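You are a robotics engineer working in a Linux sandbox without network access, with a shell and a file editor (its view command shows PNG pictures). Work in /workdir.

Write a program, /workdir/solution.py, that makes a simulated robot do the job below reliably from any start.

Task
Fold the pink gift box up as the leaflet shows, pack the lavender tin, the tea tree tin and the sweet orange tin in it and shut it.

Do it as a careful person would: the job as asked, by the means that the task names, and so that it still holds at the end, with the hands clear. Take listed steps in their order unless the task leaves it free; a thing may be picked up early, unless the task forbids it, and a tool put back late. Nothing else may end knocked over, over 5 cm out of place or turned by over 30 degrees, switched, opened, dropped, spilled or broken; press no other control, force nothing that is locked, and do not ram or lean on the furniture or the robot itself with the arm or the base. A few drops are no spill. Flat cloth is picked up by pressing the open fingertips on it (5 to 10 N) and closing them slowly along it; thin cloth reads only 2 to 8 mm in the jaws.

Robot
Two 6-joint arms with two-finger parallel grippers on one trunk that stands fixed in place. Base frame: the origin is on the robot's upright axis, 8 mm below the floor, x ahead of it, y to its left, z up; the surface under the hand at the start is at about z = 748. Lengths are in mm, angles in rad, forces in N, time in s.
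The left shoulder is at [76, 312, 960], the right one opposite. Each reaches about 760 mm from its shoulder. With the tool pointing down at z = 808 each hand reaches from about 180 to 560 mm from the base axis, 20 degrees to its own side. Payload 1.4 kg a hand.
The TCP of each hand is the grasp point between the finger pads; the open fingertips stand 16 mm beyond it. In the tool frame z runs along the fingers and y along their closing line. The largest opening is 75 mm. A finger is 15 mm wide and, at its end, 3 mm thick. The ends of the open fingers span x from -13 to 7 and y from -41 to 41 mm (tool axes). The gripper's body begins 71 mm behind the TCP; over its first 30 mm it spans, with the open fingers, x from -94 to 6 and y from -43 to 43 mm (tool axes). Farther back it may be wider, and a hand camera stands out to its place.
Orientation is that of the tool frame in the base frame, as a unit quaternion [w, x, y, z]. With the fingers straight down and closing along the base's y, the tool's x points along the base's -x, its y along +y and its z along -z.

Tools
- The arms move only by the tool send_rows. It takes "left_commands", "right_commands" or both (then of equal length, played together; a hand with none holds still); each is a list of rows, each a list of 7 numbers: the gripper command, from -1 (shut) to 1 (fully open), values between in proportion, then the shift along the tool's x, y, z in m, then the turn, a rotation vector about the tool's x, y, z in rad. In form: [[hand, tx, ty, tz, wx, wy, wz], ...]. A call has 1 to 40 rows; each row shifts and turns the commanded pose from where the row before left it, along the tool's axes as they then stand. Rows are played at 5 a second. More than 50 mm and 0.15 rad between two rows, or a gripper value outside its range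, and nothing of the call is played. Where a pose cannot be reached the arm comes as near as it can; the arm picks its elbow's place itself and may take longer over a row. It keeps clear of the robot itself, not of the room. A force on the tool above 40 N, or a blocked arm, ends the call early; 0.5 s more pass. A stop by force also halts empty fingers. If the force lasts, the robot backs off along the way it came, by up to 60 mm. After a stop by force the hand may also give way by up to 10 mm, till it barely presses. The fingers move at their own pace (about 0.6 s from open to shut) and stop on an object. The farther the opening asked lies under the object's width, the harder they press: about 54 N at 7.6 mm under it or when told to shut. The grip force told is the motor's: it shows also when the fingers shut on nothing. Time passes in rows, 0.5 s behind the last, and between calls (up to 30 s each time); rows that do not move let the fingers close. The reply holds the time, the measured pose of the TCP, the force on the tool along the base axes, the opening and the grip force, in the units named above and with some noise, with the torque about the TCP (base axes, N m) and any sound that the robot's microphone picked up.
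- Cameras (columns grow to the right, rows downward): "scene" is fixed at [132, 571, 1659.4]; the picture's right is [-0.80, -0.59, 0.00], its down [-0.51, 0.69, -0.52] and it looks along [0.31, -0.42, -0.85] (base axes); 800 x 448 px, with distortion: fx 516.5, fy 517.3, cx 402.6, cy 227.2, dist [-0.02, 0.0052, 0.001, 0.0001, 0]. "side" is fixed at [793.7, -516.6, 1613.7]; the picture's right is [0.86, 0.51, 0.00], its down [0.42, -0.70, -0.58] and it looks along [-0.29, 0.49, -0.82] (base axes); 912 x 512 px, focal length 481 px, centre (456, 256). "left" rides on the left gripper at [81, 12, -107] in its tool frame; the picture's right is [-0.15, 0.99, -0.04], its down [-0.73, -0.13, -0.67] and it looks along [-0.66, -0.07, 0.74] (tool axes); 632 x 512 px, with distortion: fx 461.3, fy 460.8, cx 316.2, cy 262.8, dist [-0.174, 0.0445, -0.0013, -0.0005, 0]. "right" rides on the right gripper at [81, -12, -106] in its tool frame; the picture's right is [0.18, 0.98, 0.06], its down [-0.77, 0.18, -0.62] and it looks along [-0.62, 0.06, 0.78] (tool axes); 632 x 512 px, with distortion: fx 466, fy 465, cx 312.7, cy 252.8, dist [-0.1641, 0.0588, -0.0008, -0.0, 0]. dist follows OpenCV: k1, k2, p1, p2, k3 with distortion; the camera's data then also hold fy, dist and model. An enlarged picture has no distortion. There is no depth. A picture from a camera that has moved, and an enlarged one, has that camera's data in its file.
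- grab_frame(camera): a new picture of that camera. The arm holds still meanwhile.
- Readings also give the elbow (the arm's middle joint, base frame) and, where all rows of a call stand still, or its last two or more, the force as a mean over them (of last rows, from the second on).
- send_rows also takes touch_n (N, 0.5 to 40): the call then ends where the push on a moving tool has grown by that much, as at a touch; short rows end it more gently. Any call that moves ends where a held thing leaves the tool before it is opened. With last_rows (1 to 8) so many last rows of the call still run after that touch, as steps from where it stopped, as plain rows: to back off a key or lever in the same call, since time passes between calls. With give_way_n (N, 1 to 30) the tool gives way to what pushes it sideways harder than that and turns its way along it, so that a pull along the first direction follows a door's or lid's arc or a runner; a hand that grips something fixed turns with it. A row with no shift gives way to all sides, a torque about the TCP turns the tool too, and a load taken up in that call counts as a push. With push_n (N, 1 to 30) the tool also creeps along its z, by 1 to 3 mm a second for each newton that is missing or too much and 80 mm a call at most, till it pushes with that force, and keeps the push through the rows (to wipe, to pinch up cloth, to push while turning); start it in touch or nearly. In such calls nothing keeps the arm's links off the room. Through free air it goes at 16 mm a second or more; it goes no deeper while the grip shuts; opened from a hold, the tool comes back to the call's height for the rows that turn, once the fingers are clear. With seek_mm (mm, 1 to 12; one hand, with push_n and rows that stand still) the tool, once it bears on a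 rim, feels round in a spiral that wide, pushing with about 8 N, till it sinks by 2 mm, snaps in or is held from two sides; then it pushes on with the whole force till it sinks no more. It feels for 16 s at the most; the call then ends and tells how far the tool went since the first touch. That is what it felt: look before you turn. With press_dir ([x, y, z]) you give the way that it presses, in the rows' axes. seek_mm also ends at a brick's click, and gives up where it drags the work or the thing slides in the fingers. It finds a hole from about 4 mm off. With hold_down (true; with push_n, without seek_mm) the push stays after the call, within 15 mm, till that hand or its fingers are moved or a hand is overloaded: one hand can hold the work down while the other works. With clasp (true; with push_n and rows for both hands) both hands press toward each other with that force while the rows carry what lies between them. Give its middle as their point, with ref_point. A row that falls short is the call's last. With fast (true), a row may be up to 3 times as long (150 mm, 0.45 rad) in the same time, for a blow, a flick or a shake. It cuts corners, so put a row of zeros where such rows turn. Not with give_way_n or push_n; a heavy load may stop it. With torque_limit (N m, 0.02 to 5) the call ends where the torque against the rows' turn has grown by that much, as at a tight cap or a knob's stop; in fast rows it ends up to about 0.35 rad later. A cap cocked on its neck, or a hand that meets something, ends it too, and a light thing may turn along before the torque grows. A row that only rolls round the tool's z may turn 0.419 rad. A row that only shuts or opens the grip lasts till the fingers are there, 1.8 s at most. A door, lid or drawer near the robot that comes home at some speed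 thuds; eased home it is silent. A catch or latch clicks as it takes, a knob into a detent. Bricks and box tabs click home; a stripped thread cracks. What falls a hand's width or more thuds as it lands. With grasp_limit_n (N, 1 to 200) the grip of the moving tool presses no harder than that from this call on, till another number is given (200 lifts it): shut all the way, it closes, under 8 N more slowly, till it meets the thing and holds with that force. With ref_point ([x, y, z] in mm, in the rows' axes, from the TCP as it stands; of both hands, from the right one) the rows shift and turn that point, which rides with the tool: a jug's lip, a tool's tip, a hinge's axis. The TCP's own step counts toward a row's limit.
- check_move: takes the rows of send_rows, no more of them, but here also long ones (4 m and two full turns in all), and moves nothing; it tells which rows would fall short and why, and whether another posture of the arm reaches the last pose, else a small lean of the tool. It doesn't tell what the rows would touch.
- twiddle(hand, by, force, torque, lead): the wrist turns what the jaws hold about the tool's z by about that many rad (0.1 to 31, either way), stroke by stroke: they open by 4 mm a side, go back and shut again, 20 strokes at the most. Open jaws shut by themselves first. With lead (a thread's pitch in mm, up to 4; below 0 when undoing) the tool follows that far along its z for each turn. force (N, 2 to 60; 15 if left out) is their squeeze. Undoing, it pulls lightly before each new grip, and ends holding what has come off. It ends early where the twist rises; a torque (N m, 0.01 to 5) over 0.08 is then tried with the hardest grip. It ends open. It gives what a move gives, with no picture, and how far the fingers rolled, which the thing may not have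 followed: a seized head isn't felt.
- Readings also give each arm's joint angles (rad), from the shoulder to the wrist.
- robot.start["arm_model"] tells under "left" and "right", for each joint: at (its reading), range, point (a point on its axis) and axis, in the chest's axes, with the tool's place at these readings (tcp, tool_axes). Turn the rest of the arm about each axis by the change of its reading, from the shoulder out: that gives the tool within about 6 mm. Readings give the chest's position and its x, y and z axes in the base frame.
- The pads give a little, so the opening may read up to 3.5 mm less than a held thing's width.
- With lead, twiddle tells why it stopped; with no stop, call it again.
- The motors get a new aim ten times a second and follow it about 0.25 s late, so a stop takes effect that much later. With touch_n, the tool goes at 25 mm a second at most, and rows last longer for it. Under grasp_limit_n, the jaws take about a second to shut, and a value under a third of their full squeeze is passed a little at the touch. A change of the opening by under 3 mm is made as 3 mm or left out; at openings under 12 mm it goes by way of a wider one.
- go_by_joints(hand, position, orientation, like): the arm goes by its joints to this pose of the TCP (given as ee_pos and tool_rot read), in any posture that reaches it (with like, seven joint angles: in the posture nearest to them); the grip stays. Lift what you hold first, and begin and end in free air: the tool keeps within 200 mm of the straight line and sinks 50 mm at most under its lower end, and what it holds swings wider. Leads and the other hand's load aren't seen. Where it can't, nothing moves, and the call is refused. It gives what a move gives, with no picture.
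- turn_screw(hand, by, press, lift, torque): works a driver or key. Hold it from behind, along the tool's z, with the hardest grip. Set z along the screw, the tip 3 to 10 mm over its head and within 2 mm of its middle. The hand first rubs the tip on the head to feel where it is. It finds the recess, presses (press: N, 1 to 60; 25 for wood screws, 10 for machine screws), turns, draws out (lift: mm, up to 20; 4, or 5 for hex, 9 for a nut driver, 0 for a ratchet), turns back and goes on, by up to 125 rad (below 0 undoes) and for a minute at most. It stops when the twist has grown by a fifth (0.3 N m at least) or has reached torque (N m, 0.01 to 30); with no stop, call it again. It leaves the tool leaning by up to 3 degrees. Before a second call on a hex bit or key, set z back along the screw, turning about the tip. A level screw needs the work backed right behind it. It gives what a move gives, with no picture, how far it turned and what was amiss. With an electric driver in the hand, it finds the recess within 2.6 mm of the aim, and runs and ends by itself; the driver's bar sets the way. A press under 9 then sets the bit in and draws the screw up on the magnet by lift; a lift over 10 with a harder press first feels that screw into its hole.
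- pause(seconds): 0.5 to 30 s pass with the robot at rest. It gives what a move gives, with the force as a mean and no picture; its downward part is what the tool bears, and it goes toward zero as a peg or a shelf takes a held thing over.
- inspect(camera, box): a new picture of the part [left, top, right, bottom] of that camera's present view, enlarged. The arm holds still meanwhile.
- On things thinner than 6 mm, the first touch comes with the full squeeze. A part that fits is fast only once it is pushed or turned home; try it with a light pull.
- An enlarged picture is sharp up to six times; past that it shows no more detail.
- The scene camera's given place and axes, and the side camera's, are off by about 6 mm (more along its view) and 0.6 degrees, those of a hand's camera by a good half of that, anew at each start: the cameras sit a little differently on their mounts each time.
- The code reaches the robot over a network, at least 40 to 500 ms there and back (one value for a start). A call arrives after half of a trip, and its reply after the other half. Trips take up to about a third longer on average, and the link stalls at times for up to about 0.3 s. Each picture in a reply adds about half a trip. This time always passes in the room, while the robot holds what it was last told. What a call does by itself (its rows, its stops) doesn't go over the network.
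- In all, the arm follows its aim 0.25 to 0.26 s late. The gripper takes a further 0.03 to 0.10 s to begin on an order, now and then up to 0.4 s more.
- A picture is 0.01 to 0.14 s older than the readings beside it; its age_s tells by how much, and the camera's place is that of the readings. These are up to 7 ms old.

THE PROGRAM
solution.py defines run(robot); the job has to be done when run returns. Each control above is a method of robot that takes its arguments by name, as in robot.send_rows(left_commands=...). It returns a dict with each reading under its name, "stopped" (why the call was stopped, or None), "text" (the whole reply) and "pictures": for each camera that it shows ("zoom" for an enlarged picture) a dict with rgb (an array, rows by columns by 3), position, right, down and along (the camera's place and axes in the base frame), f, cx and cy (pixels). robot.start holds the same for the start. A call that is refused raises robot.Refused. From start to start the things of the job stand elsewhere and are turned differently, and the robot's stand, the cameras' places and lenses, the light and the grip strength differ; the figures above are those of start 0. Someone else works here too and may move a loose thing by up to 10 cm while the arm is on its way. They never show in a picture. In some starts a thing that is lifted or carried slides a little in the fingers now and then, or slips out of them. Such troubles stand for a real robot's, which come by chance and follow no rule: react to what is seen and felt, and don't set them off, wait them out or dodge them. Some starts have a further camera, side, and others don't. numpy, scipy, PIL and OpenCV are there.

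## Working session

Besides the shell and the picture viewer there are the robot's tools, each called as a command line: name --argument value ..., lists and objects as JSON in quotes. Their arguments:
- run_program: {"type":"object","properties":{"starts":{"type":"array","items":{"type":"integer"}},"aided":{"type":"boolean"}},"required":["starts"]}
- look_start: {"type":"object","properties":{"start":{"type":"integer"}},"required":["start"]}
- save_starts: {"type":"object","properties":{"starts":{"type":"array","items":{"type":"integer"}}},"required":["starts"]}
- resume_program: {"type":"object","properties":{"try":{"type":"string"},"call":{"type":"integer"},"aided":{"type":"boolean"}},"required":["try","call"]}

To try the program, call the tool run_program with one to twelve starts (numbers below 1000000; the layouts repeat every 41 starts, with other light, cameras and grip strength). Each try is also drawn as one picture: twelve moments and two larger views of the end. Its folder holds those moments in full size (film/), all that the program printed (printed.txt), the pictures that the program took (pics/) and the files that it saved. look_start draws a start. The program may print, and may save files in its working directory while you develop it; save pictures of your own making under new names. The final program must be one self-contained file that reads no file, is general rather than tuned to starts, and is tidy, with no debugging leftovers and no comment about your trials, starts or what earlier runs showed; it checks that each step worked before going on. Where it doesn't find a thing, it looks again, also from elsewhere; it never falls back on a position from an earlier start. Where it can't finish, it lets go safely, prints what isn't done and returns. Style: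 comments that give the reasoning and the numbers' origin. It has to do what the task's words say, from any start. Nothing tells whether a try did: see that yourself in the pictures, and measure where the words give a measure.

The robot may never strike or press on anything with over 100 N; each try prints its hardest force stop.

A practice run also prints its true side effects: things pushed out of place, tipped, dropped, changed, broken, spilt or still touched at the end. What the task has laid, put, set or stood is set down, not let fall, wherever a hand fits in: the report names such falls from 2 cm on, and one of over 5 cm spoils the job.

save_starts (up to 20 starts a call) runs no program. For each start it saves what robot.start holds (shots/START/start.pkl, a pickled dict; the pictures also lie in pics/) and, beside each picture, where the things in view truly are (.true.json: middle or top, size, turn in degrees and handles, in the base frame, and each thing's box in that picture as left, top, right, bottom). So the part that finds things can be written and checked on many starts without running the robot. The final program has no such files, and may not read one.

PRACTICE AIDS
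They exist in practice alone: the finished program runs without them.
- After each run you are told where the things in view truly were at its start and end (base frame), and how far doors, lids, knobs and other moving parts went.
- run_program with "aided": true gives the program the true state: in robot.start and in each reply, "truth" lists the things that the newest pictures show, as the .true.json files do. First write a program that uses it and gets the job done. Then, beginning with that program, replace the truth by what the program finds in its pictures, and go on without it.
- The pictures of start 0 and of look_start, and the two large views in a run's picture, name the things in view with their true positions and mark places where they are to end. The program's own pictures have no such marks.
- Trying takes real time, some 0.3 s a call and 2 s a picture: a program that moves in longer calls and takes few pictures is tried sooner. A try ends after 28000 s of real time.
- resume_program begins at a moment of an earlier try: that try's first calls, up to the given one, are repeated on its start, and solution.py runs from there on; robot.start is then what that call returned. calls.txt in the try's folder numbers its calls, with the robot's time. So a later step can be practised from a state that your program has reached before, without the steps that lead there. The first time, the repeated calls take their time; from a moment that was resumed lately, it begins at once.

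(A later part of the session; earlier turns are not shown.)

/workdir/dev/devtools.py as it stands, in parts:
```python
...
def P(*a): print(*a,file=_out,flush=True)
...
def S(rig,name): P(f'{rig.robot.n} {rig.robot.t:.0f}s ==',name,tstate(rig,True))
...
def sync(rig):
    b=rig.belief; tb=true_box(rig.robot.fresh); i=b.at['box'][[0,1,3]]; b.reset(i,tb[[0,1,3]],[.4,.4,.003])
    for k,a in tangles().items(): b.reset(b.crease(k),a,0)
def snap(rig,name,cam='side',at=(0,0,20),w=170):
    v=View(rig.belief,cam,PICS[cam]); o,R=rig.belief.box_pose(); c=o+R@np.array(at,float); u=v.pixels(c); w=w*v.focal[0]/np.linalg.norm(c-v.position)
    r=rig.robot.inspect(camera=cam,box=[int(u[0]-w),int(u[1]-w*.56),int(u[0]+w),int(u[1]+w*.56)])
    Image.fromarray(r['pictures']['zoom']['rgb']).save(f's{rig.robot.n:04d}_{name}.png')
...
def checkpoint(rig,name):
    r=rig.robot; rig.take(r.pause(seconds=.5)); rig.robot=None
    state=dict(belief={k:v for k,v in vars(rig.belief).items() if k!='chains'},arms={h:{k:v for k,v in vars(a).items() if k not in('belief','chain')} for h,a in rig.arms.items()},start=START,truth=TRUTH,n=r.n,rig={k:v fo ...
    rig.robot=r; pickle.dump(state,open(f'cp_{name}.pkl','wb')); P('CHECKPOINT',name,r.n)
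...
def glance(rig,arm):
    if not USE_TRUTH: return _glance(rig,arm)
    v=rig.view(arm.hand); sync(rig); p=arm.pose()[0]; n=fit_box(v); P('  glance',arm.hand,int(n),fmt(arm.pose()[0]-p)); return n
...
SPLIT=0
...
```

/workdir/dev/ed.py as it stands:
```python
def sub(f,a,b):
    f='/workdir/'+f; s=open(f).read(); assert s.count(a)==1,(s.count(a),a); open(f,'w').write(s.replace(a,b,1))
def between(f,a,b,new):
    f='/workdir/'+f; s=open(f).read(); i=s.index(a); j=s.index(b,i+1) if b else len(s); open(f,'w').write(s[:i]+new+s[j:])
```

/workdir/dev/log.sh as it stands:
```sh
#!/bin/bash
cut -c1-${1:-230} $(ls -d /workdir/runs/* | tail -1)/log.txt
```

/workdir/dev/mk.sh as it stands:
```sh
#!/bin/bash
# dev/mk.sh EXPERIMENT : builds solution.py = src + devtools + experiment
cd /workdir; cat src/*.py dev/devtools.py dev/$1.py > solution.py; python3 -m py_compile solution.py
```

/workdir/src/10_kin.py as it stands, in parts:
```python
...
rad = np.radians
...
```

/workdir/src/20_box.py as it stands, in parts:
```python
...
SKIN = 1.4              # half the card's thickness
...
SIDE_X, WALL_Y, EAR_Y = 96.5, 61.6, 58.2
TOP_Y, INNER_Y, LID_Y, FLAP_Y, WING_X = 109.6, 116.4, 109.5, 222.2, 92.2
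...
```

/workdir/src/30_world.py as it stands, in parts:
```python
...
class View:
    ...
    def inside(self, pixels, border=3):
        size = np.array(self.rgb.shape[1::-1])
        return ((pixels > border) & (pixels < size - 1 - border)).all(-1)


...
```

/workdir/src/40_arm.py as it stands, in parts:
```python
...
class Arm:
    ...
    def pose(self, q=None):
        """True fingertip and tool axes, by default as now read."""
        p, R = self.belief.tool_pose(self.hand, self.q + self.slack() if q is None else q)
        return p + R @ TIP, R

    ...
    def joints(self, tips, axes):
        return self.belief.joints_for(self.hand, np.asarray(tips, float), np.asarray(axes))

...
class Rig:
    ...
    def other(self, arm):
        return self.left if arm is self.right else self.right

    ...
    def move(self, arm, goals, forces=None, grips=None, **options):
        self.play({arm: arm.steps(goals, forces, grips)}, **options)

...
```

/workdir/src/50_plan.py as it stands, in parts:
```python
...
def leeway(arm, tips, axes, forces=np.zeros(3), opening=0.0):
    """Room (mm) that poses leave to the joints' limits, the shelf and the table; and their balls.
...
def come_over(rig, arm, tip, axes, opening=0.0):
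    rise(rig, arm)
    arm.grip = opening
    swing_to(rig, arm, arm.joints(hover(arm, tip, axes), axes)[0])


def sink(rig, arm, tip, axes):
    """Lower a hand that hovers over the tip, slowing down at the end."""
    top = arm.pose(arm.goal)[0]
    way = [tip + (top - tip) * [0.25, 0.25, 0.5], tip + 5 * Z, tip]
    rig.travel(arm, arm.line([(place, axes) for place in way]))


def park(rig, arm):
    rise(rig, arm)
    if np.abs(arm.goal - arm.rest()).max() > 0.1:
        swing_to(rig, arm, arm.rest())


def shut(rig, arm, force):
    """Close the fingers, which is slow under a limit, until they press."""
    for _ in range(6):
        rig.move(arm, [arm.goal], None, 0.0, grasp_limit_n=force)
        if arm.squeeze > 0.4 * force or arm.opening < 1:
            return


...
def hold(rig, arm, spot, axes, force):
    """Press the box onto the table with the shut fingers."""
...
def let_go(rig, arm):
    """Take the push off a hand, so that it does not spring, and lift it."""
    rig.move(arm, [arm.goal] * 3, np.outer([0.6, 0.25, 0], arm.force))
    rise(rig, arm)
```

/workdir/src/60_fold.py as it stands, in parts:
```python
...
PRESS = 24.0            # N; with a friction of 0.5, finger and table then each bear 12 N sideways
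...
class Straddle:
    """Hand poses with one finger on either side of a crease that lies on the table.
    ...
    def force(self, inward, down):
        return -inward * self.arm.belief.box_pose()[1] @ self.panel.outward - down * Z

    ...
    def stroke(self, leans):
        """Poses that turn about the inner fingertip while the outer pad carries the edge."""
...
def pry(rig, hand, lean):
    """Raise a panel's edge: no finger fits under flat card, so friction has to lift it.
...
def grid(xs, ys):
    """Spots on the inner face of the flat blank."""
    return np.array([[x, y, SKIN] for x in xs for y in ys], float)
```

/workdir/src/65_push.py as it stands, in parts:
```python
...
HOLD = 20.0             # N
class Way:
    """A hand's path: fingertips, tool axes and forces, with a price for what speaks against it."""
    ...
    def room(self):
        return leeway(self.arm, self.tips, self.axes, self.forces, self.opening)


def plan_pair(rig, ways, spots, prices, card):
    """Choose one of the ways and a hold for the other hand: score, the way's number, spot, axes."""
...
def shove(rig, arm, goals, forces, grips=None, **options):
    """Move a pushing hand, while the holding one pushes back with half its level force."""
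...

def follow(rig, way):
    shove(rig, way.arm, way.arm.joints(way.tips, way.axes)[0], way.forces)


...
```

View /workdir/pics/w.png

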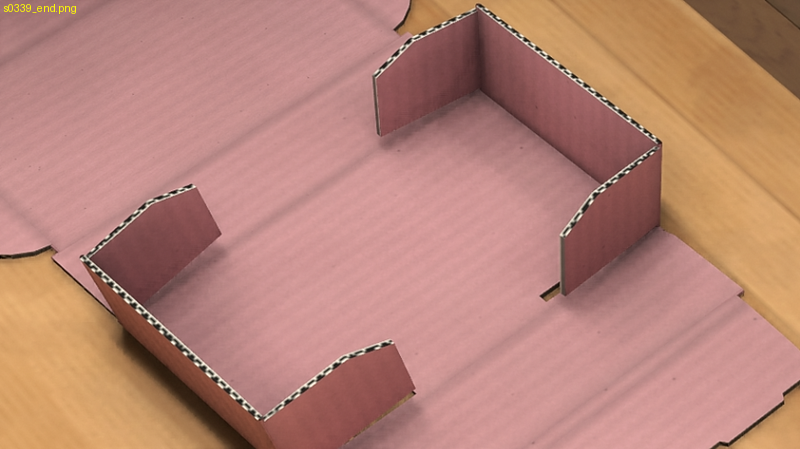

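```bash
cd /workdir && python3 - <<'E'
import sys; sys.path.insert(0,'dev')
from ed import *
sub('src/65_push.py',"self.forces, self.opening)","self.forces, np.max(self.opening))")
sub('src/65_push.py',"""def follow(rig, way):
    shove(rig, way.arm, way.arm.joints(way.tips, way.axes)[0], way.forces)""","""def follow(rig, way, **options):
    shove(rig, way.arm, way.arm.joints(way.tips, way.axes)[0], way.forces,
          way.opening if np.ndim(way.opening) else None, **options)""")
open('/workdir/src/70_front.py','w').write('''

def roll_way(arm, along, roll, pitch):
    """The way of a hand that pushes the front up, over the ears and down inside."""
    hand, lean, angles = Straddle(arm, "front", along, roll, pitch), rad(-25), arm.belief.angles()
    wall, top, inner = TOP_Y - WALL_Y, INNER_Y - TOP_Y, Straddle(arm, "inner", along, roll).depth
    edge = np.exp(1j * np.cumsum([angles[name] for name in ("front", "top", "inner")])) @ [wall, top, inner]
    steps = []

    def add(place, lean, opening, push):
        """The inner finger's tip is at the place."""
        steps.append((hand.pose(place, lean, opening / 2), hand.force(-push.real, -push.imag), opening))

    def under(edge):
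        """Where the fingertip is when the edge lies on the finger's back."""
        reach = min(15, edge.imag - 4)
        return edge + (3.1 + 0.175 * reach - 1j * reach) * np.exp(1j * lean)

    # The lowest crease has the longest lever, so the whole front rises until it meets the sides.
    add(under(edge) + 10, lean, 0, 0j)
    add(under(edge) + 3, lean, 0, 0j)
    add(under(edge), lean, 0, -3 + 0j)
    add(under(edge), lean, 0, -6 + 0j)
    for angle in np.linspace(np.angle(edge), rad(100), 17)[1:]:
        out = np.exp(1j * angle)
        add(under(abs(edge) * out), lean, 0, (3j - np.clip(3 / np.tan(angle + 0.2), 0.5, 6)) * out)
    radius = inner - 15
    for angle in rad(np.arange(130, 181, 10)):
        out = np.exp(1j * angle)
        add(1j * wall + (top + radius - 1j * SKIN) * out + 3, lean, 0, 7.5j * out)
    # The hand comes upright and opens, so that its outer finger can go down behind the wall.
    for back, opening in zip(np.r_[np.linspace(lean, 0.03, 5)[1:], [0.03] * 4], [0, 0, 0, 0, 14, 26, 38, 50]):
        add(1j * (wall + SKIN) - top - radius, back, opening, -8j)
    for angle, spare in ((195, 9), (210, 5), (225, 2), (240, 0), (250, 0)):
        place = 1j * wall - top + (radius - 1j * SKIN) * np.exp(1j * rad(angle))
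        add(place, 0.0, SKIN + spare - place.real, -1 - 9j * np.cos(rad(angle - 190)))
    poses, forces, openings = zip(*steps)
    return Way(arm, poses, forces, 15 * abs(pitch) + 0.05 * abs(along), np.array(openings))


def roll_front(rig):
    belief = rig.belief
    choices = list(itertools.product(rig.arms.values(), (-55, -20, 20, 55), (1, -1), rad([-30, -15, 0, 15, 30])))
    ways = [roll_way(*choice) for choice in choices]
    card = np.r_[belief.card(), belief.card(["inner"], dict(front=np.pi / 2, top=np.pi / 2, inner=0))]
    spots = grid((-55, -28, 0, 28, 55), (8, 22))
    score, number, spot, axes = plan_pair(rig, ways, spots, 0.02 * np.abs(spots[:, 0]), card)
    arm = ways[number].arm
    park(rig, arm)
    hold(rig, rig.other(arm), spot, axes, HOLD)
    come_over(rig, arm, ways[number].tips[0], ways[number].axes[0])
    glance(rig, arm)
    way = roll_way(*choices[number])
    sink(rig, arm, way.tips[0], way.axes[0])
    follow(rig, way, grasp_limit_n=200)
    shut(rig, arm, 30)
    shove(rig, arm, [arm.goal] * 2, np.zeros(3))
    rig.move(arm, [arm.goal], None, 36.0)
    park(rig, arm)
    let_go(rig, rig.other(arm))
''')
E
cat > dev/e18.py <<'E'
RESUME='/workdir/runs/053_start3/cp_ears.pkl'
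def experiment(rig):
    global SPLIT
    b=rig.belief; arm=rig.right; SPLIT=2
    hs=[Straddle(a,'inner',x,r) for a in rig.arms.values() for x in(-20,0,20) for r in(1,-1)]
    sc=[leeway(h.arm,*map(np.array,zip(*h.stroke([0,.35,.7]))),-PRESS*Z,75)[0].min() for h in hs]; P(sc); h=hs[np.argmax(sc)]; arm=h.arm
    for k in range(4):
        come_over(rig,arm,*h.stroke([])[0],75); glance(rig,arm); S(rig,'inner')
        if h.edge().imag>10 or k==3: break
        pry(rig,h,rad(40))
    checkpoint(rig,'inner')
    roll_front(rig); S(rig,'front'); sync(rig)
    park(rig,rig.left); park(rig,rig.right); snap(rig,'end'); checkpoint(rig,'front')
E
dev/mk.sh e18
```

```text
(no output)
```

resume_program --try "053_start3" --call 340 --aided true

```text
start 3: the program ran to its end; ended at 484 s after 116 calls; force stops 0; side effects: none; picture: runs/054_start3/film.png
truly, at the start (base frame, mm): pink gift box middle [377.0, -166.0, 751.0], turned 171.0 degrees; lavender tin middle [368.0, 188.0, 763.0], turned 4.0 degrees; pink gift box inside top [376.0, -168.0, 752.0], turned 171.0 degrees; tea tree tin middle [371.0, 263.0, 763.0], turned -170.0 degrees; sweet orange tin middle [359.0, 119.0, 763.0], turned 153.0 degrees; tin tray middle [370.0, 193.0, 755.0], turned -16.0 degrees; pink gift box right side middle [258.0, -147.0, 751.0], turned to 0.0 degrees (shut 90.0, open 0.0); pink gift box right front ear middle [272.0, -61.0, 751.0], turned to -0.0 degrees (shut 90.0, open 0.0); pink gift box front wall middle [390.0, -81.0, 751.0], turned to -0.0 degrees (shut 90.0, open 0.0); pink gift box wall top middle [395.0, -54.0, 751.0], turned to -0.0 degrees (shut 90.0, open 0.0); pink gift box inner wall middle [399.0, -28.0, 751.0], turned to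 -0.0 degrees (shut 90.0, open 0.0); pink gift box right back ear middle [244.0, -231.0, 751.0], turned to 0.0 degrees (shut 90.0, open 0.0); pink gift box back wall middle [363.0, -251.0, 751.0], turned to -0.0 degrees (shut 90.0, open 0.0); pink gift box left side middle [496.0, -185.0, 751.0], turned to 0.0 degrees (shut 90.0, open 0.0); pink gift box left front ear middle [510.0, -99.0, 751.0], turned to -0.0 degrees (shut 90.0, open 0.0); pink gift box right lid wing middle [241.0, -315.0, 751.0], turned to 0.0 degrees (shut 90.0, open 0.0)
truly, at the end (base frame, mm): pink gift box middle [374.0, -179.0, 751.0], turned 174.0 degrees; lavender tin middle [368.0, 188.0, 763.0], turned 4.0 degrees; pink gift box inside top [373.0, -181.0, 753.0], turned 174.0 degrees; tea tree tin middle [371.0, 263.0, 763.0], turned -170.0 degrees; sweet orange tin middle [359.0, 119.0, 763.0], turned 153.0 degrees; pink gift box lid flap middle [349.0, -420.0, 751.0], turned to 0.0 degrees (shut 90.0, open 0.0); pink gift box lid middle [357.0, -344.0, 751.0], turned to -0.0 degrees (shut 90.0, open 0.0); pink gift box right lid wing middle [247.0, -336.0, 751.0], turned to 0.1 degrees (shut 90.0, open 0.0); pink gift box right back ear middle [295.0, -231.0, 778.0], turned to 86.9 degrees (shut 90.0, open 0.0); pink gift box back wall middle [365.0, -264.0, 751.0], turned to 0.0 degrees (shut 90.0, open 0.0); pink gift box left back ear middle [441.0, -246.0, 779.0], turned to 85.7 degrees (shut 90.0, open 0.0); pink gift box left lid wing middle [465.0, -358.0, 751.0], turned to 0.0 degrees (shut 90.0, open 0.0); pink gift box right side middle [275.0, -169.0, 775.0], turned to 83.3 degrees (shut 90.0, open 0.0); tin tray middle [370.0, 193.0, 755.0], turned -16.0 degrees;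 pink gift box left side middle [473.0, -189.0, 775.0], turned to 81.4 degrees (shut 90.0, open 0.0); pink gift box inner wall middle [382.0, -94.0, 819.0], turned to 12.5 degrees (shut 90.0, open 0.0)
truly, parts that move: pink gift box right side turns from 90 (shut) to 0 (open) degrees: 0 at the start, 0 to 87.7 on the way, 83.3 at the end; pink gift box right front ear turns from 90 (shut) to 0 (open) degrees: -0 at the start, -11.4 to 157.5 on the way, 82.8 at the end; pink gift box front wall turns from 90 (shut) to 0 (open) degrees: -0 at the start, -3 to 94.3 on the way, 53 at the end; pink gift box wall top turns from 90 (shut) to 0 (open) degrees: -0 at the start, -0 to 68.5 on the way, 36.2 at the end; pink gift box inner wall turns from 90 (shut) to 0 (open) degrees: -0 at the start, -0 to 28.7 on the way, 12.5 at the end; pink gift box right back ear turns from 90 (shut) to 0 (open) degrees: 0 at the start, -11.8 to 166.8 on the way, 86.9 at the end; pink gift box back wall turns from 90 (shut) to 0 (open) degrees: -0 at the start, -0.6 to 0.7 on the way, 0 at the end; pink gift box left side turns from 90 (shut) to 0 (open) degrees: 0 at the start, 0 to 87.5 on the way, 81.4 at the end
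```

```bash
cd /workdir && dev/log.sh 190 | grep -v "glance"
```

```text
[np.float64(-109.50677406641162), np.float64(-90.2360392559321), np.float64(-104.3899272601626), np.float64(-92.84822610776504), np.float64(-106.98202019051), np.float64(-95.47840270980134),
342 swing_to r -22,-127,115 err -2.4,3.6,1.7 F 0.0,0.0,0.0 box=[373, -164, 751],173,t0 s+=83 s-=81 fe+=83 fe-=87 be+=88 be-=86
343 390s == inner box=[373, -164, 751],173,t0 s+=83 s-=81 fe+=83 fe-=87 be+=88 be-=86
351 pry r -24,-129,2.4 err 0.0,0.1,1.5 F 0.0,0.0,-24 
353 pry r -23,-129,1.4 err 0.8,-2.3,0.5 F -0.0,6.5,-24 open 70.7 10.0 box=[374, -162, 751],173,t0 fe-=86
355 pry r -26,-103,14 err -1.9,12,-8.2 F -0.0,6.5,-22 open 29.6 0.1 box=[377, -168, 751],175,t0 top=4 s-=88 fe-=143 be+=87
357 pry r -25,-125,8.1 err 0.4,3.8,-1.3 F 0.0,0.0,0.0 box=[373, -168, 751],175,t0 s-=64 fe-=90
362 408s == inner box=[373, -168, 751],175,t0 top=4 s+=83 s-=64 fe+=83 fe-=90 be+=87 be-=86
366 land r -23,-130,0.3 err -3.0,-0.1,0.2 F 0.0,0.0,-2.5 fe-=89
370 pry r -23,-130,2.2 err -0.1,0.1,1.8 F 0.0,0.0,-24 
372 pry r -22,-128,1.0 err 1.0,-0.6,0.5 F -0.0,6.5,-24 open 69.9 11.5 
374 pry r -26,-122,21 err -2.6,-5.8,0.0 F -0.0,6.5,-22 open 47.9 11.2 box=[374, -179, 751],175,t0 top=25 inner=23 s-=68 fe+=82 fe-=120
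376 pry r -23,-138,8.5 err 2.9,2.7,-2.3 F 0.0,0.0,0.0 box=[373, -179, 751],174,t0 top=8 inner=6 s-=64 fe-=89
381 427s == inner box=[373, -179, 751],174,t0 top=8 inner=6 s+=83 s-=64 fe+=82 fe-=89 be+=87 be-=86
CHECKPOINT inner 382
PLAN 15 left #15 room 26 price 9 z -0.5,0.0,-0.9 x 0.9,-0.0,-0.5 hold 0.0,22,1.4 z -0.2,-0.5,-0.8 0.1s
400 follow l -16,-167,2.9 err -1.8,-3.5,3.2 F 0.0,0.0,0.0 
402 follow l -15,-163,2.6 err -1.3,-1.9,3.0 F 0.0,6.0,0.0 
404 follow l -15,-159,14 err -1.4,-4.4,1.4 F -0.0,5.9,1.2 top=15 inner=13
406 follow l -16,-147,36 err -1.6,-0.8,4.4 F -0.0,4.4,0.9 front=7 top=24 inner=20
408 follow l -16,-133,52 err -2.0,0.5,4.0 F 0.0,3.7,0.7 front=16 top=28 inner=22
410 follow l -16,-118,66 err -2.0,0.4,4.0 F -0.0,3.2,0.7 front=28 top=29
412 follow l -16,-94,82 err -2.2,7.7,9.5 F 0.0,3.0,0.6 front=53 top=24 inner=18
414 follow l -17,-75,86 err -2.6,7.4,7.6 F 0.0,3.0,0.2 front=68 top=22 inner=16 s+=82 fe+=85
416 follow l -17,-55,88 err -3.0,6.6,6.2 F 0.0,3.0,-0.4 front=82 top=21 inner=15 s+=81 fe+=88
418 follow l -17,-37,83 err -2.6,4.5,3.4 F 0.0,2.9,-1.0 front=92 top=23 inner=16 s-=65 fe+=105 fe-=102
420 follow l -17,-26,75 err -3.2,9.2,4.4 F 0.0,4.8,-5.7 front=94 top=34 inner=22 s-=69 fe+=124 fe-=111
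422 follow l -18,-20,66 err -3.8,7.5,6.5 F 0.0,2.6,-7.0 top=50 inner=23 s+=80 s-=77 fe+=122 fe-=117
424 follow l -19,-19,61 err -4.8,5.9,15 F 0.0,0.0,-7.5 top=56 s-=80 fe+=119 fe-=119
426 follow l -19,-19,60 err -4.7,3.6,14 F 0.0,0.0,-8.0 inner=24
428 follow l -19,-19,60 err -5.3,4.4,14 F 0.0,0.0,-8.0 s+=81 s-=81
430 follow l -17,-30,60 err -3.4,6.7,14 F 0.0,0.0,-8.0 open 25.8 0.1 inner=26 fe+=120
432 follow l -17,-41,60 err -3.5,7.1,13 F 0.0,0.0,-8.0 open 49.8 0.1 top=57 s+=82 s-=82 fe-=120
434 follow l -18,-37,56 err -3.6,10,26 F 0.0,1.0,-8.5 open 40.7 0.1 top=56 inner=29
436 follow l -18,-35,55 err -4.4,15,37 F 0.0,1.0,-5.8 open 25.8 2.3 front=93 top=60 inner=25 s+=83 s-=83 fe+=119
438 follow l -19,-35,55 err -4.9,18,40 F 0.0,1.0,-4.5 open 20.5 2.3 box=[374, -179, 751],174,t0 top=61 inner=24 fe+=118 fe-=118
440 shut l -21,-34,55 err -7.0,19,40 F 0.0,1.0,-4.5 front=92 top=63 inner=22 s+=84 fe+=116 fe-=117
442 roll_front l -21,-36,54 err -6.9,17,39 F 0.0,0.0,0.0 s-=84
444 roll_front l -22,-25,56 err -7.5,28,41 F 0.0,0.0,0.0 open 35.7 0.1 front=85 top=68 inner=23 fe+=104 fe-=108
446 rise l -16,-53,112 err -2.5,-0.1,-1.8 F 0.0,0.0,0.0 open 36.1 0.1 front=53 top=36 inner=12 s+=83 s-=81 fe+=83 fe-=89
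452 480s == front box=[374, -179, 751],174,t0 front=53 top=36 inner=12 s+=83 s-=81 fe+=83 fe-=89 be+=87 be-=86
CHECKPOINT front 456
456 484s == end box=[374, -179, 751],174,t0 front=53 top=36 inner=12 s+=83 s-=81 fe+=83 fe-=89 be+=87 be-=86
```

```bash
cd /workdir && ls src dev && wc -l src/*
```

```text
dev:
cal0.py
cal1.py
cal2.py
coll.py
coll2.py
devtools.py
e1.py
e10.py
e11.py
e12.py
e13.py
e14.py
e15.py
e16.py
e17.py
e18.py
e2.py
e3.py
e4.py
e5.py
e6.py
e7.py
e8.py
e9.py
ed.py
fing0.py
fing1.py
fing2.py
fit0.py
lib0.py
log.sh
mk.sh
mosaic.py
off.py
old_edges.txt
old_fold.py
old_fold2.py
p1.py
p2.py
p3.py
show.py
tips.py
tops.py
util.py

src:
10_kin.py
20_box.py
30_world.py
35_edges.py
40_arm.py
45_look.py
50_plan.py
60_fold.py
65_push.py
70_front.py
  125 src/10_kin.py
  104 src/20_box.py
  192 src/30_world.py
  127 src/35_edges.py
  183 src/40_arm.py
    5 src/45_look.py
  217 src/50_plan.py
  106 src/60_fold.py
   99 src/65_push.py
   60 src/70_front.py
 1218 total
```

```bash
cd /workdir && cat src/10_kin.py src/20_box.py
```

```text
import itertools
import re

import cv2
import numpy as np

rad = np.radians
X, Y, Z = np.eye(3)


class Failed(Exception):
    """A step did not work out."""


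def unit(v):
    v = np.asarray(v, float)
    return v / np.maximum(np.linalg.norm(v, axis=-1, keepdims=True), 1e-9)


def rot(vector):
    """Rotation matrix of a rotation vector."""
    return cv2.Rodrigues(np.asarray(vector, float))[0]


def rotvec(matrix):
    return cv2.Rodrigues(np.ascontiguousarray(matrix, float))[0].ravel()


def about(axis, angle):
    """Rotations about coordinate axis 0, 1 or 2, for an array of angles."""
    angle = np.asarray(angle, float)
    i, j = (axis + 1) % 3, (axis + 2) % 3
    out = np.zeros(angle.shape + (3, 3))
    out[..., axis, axis] = 1
    out[..., i, i] = out[..., j, j] = np.cos(angle)
    out[..., j, i] = np.sin(angle)
    out[..., i, j] = -out[..., j, i]
    return out


def frame(z, x):
    """Tool axes with the fingers along z and the camera's side as near to x as can be."""
    z = unit(z)
    x = unit(x - z * (z @ x))
    return np.c_[x, np.cross(z, x), z]


def wrap(angle):
    return (angle + np.pi) % (2 * np.pi) - np.pi


# ---------------------------------------------------------------------------
# Kinematics
# ---------------------------------------------------------------------------

MOVING_JOINTS = [0, 1, 3, 4, 5, 6]      # the third of the seven readings is a fixed joint
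TIP = np.array([0.0, 0.0, 16.0])        # middle of the shut fingers' flat end, tool frame


class Chain:
    """Closed-form kinematics of one arm, with lengths from robot.start["arm_model"].

    Joint vectors are (azimuth, shoulder, elbow, wrist pitch, wrist swing, roll), with
    the left arm's mirrored signs undone. Everything works on arrays of them.
    """

    def __init__(self, start, hand):
        model = start["arm_model"][hand]
        at, limits, point, axis = (np.array(model[key], float)[MOVING_JOINTS]
                                   for key in ("at", "range", "point", "axis"))
        mirror = np.sign(axis[0, 2])
        self.sign = np.array([mirror, 1, 1, 1, mirror, mirror])
        self.zero = np.array([0, 0, 0, 0, np.pi / 2, 0])
        self.low, self.high = np.sort((limits.T - self.zero) * self.sign, axis=0)
        self.base = np.r_[point[0, :2], point[1, 2]] + start["chest position"]
        self.shoulder = np.linalg.norm((point[1] - point[0])[:2])
        self.upper, self.fore = np.linalg.norm(np.diff(point[1:4], axis=0), axis=1)
        fore = point[3] - point[2]
        self.crank = np.arctan2(fore @ np.cross(axis[1], Z), fore[2]) - at[1] - at[2]
        self.low[2] = 0.2 - self.crank      # keep clear of the stretched elbow
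        wrist = point[4] + axis[4] * ((point[3] - point[4]) @ axis[4])
        self.wrist = np.linalg.norm(wrist - point[3])
        self.tool = np.array(model["tool_axes"]) @ (model["tcp"] - wrist)

    def from_reading(self, angles):
        return (np.array(angles)[MOVING_JOINTS] - self.zero) * self.sign

    def links(self, q):
        """Shoulder, elbow, wrist pitch joint and wrist centre."""
        azimuth = q[..., :1]
        slope = np.cumsum(q[..., 1:4], axis=-1) + [0, self.crank, 0]
        slope = np.concatenate([np.full_like(azimuth, np.pi / 2), slope], axis=-1)
        length = np.array([self.shoulder, self.upper, self.fore, self.wrist])
        out = np.cumsum(length * np.sin(slope), axis=-1)
        up = np.cumsum(length * np.cos(slope), axis=-1)
        return self.base + np.stack([out * np.cos(azimuth), out * np.sin(azimuth), up], axis=-1)

    def forward(self, q):
        R = (about(2, q[..., 0]) @ about(1, q[..., 1:4].sum(-1))
             @ about(0, q[..., 4]) @ about(2, q[..., 5]))
        return self.links(q)[..., 3, :] + R @ self.tool, R

    def inverse(self, p, R):
        """Joints for TCP poses, and the room (rad) to the nearest limit; below 0: unreachable."""
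        w = p - R @ self.tool - self.base
        azimuth = np.arctan2(w[..., 1], w[..., 0])
        M = about(2, -azimuth) @ R
        pitch = np.arctan2(M[..., 0, 2], M[..., 2, 2]) % (2 * np.pi)
        swing = -np.arcsin(np.clip(M[..., 1, 2], -1, 1))
        roll = np.arctan2(M[..., 1, 0], M[..., 1, 1])
        out = np.hypot(w[..., 0], w[..., 1]) - self.shoulder - self.wrist * np.sin(pitch)
        up = w[..., 2] - self.wrist * np.cos(pitch)
        cos = (out ** 2 + up ** 2 - self.upper ** 2 - self.fore ** 2) / (2 * self.upper * self.fore)
        bend = np.arccos(np.clip(cos, -1, 1))
        shoulder = np.arctan2(out, up) - np.arctan2(self.fore * np.sin(bend),
                                                    self.upper + self.fore * np.cos(bend))
        elbow = bend - self.crank
        q = np.stack([azimuth, shoulder, elbow, pitch - shoulder - elbow, swing, roll], axis=-1)
        return q, np.minimum(q - self.low, self.high - q).min(-1)

    def tip_jacobian(self, q, aside=0.0):
        """How a fingertip, that far along the tool's y, moves (mm) per rad of each joint: 6 x 3."""
        p, R = self.forward(q[..., None, :] + 1e-5 * np.r_[np.zeros((1, 6)), np.eye(6)])
        tips = p + R @ (TIP + aside * Y)
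        return (tips[..., 1:, :] - tips[..., :1, :]) / 1e-5


# ---------------------------------------------------------------------------
# The box. Its frame lies in the middle of the floor panel, half way through the card:
# x along the long side, y towards the lid, z up. Sizes are measured from enlarged pictures
# of the flat blank. Panels that come in pairs end in "+" or "-", the sign of their x.
# ---------------------------------------------------------------------------

SKIN = 1.4              # half the card's thickness
CREASE_MOMENT = 1.5     # N mm that each mm of a crease resists with, from pushing on the card
SIDE_X, WALL_Y, EAR_Y = 96.5, 61.6, 58.2
TOP_Y, INNER_Y, LID_Y, FLAP_Y, WING_X = 109.6, 116.4, 109.5, 222.2, 92.2


def mirrored(half):
    return half + [(-x, y) for x, y in half[::-1]]


class Panel:
    """A flat piece of the blank that turns about a crease in its parent."""

    def __init__(self, parent, crease, outward, outline):
        self.parent = parent
        self.outward = np.r_[outward, 0.0]              # from the crease to the free edge
        self.pivot = self.outward * crease
        self.axis = np.cross(self.outward, Z)           # a positive angle folds it up
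        outline = np.array(outline, float)
        if cv2.contourArea(outline.astype(np.float32), True) < 0:
            outline = outline[::-1]
        self.outline = outline                          # counter-clockwise
        rim = [a + share * (b - a) for a, b in zip(outline, np.roll(outline, -1, axis=0))
               for share in np.arange(0, 1, 7 / np.linalg.norm(b - a))]
        low, high = outline.min(0), outline.max(0)
        face = [(x, y) for x in np.arange(low[0], high[0], 16) for y in np.arange(low[1], high[1], 16)
                if cv2.pointPolygonTest(outline.astype(np.float32), (x, y), True) > 5]
        self.points = np.c_[rim + face, np.zeros(len(rim + face))]      # for keeping hands clear
        self.moment = CREASE_MOMENT * np.ptp(outline @ self.axis[:2])


def blank_panels():
    panels = {
        "floor": Panel(None, 0, (1, 0), mirrored([(SIDE_X, -WALL_Y), (SIDE_X, WALL_Y)])),
        "front": Panel("floor", WALL_Y, (0, -1), mirrored([(98, -WALL_Y), (98, -TOP_Y)])),
        "top": Panel("front", TOP_Y, (0, -1), mirrored([(94, -TOP_Y), (94, -INNER_Y)])),
        "inner": Panel("top", INNER_Y, (0, -1), mirrored(
            [(93.7, -INNER_Y), (91.2, -163), (72, -163), (69, -166), (39, -166), (36, -163)])),
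        "back": Panel("floor", WALL_Y, (0, 1), mirrored([(96.9, WALL_Y), (96.9, LID_Y)])),
        "lid": Panel("back", LID_Y, (0, 1), mirrored([(WING_X, LID_Y), (WING_X, FLAP_Y)])),
        "flap": Panel("lid", FLAP_Y, (0, 1), mirrored([(87.6, FLAP_Y), (76, 262.7)])),
    }
    pairs = {
        "side": ("floor", SIDE_X, (1, 0),
                 [(SIDE_X, -EAR_Y), (145, -EAR_Y), (145, EAR_Y), (SIDE_X, EAR_Y)]),
        "front ear": ("side", EAR_Y, (0, -1), [(100.2, -EAR_Y), (143.2, -EAR_Y), (143.2, -98.3),
                                               (133.2, -118.6), (100.2, -118.6)]),
        "back ear": ("side", EAR_Y, (0, 1), [(100.2, EAR_Y), (143.2, EAR_Y), (143.2, 93.4),
                                             (132.5, 114), (100.2, 114)]),
        "wing": ("lid", WING_X, (1, 0), [(WING_X, 216.8), (132.4, 201), (132.4, 160), (125.1, 145),
                                         (117.4, 132.7), (109.1, 123), (99.1, 117), (WING_X, 116)]),
    }
    for name, (parent, crease, outward, outline) in pairs.items():
        for mark, sign in (("+", 1), ("-", -1)):
            panels[name + mark] = Panel(parent + mark if parent in pairs else parent, crease,
                                        np.multiply(outward, (sign, 1)),
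                                        np.multiply(outline, (sign, 1)))
    return panels


PANELS = blank_panels()
NAMES = list(PANELS)
CREASES = NAMES[1:]


def panel_poses(angles):
    """Rotation and shift that take each panel from the flat blank to the folded box."""
    poses = {"floor": (np.eye(3), np.zeros(3))}
    for name in CREASES:
        panel = PANELS[name]
        R, t = poses[panel.parent]
        turn = rot(panel.axis * angles.get(name, 0.0))
        poses[name] = R @ turn, t + R @ (panel.pivot - turn @ panel.pivot)
    return poses


def cut_edges(step=4.0):
    """Points along the blank's cut edges: place, outward normal and panel number."""
    points, normals, owners = [], [], []
    outlines = [panel.outline.astype(np.float32) for panel in PANELS.values()]
    for number, outline in enumerate(outlines):
        for a, b in zip(outline, np.roll(outline, -1, axis=0)):
            length = np.linalg.norm(b - a)
            along = (b - a) / length
            normal = np.array([along[1], -along[0]])
            beyond = tuple(map(float, (a + b) / 2 + normal))
            if length < 8 or any(cv2.pointPolygonTest(o, beyond, False) >= 0 for o in outlines):
                continue
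            for s in np.linspace(2.5, length - 2.5, max(2, int(length / step))):
                points.append(np.r_[a + along * s, 0])
                normals.append(np.r_[normal, 0])
                owners.append(number)
    return np.array(points), np.array(normals), np.array(owners)


EDGE_POINTS, EDGE_NORMALS, EDGE_OWNERS = cut_edges()
```

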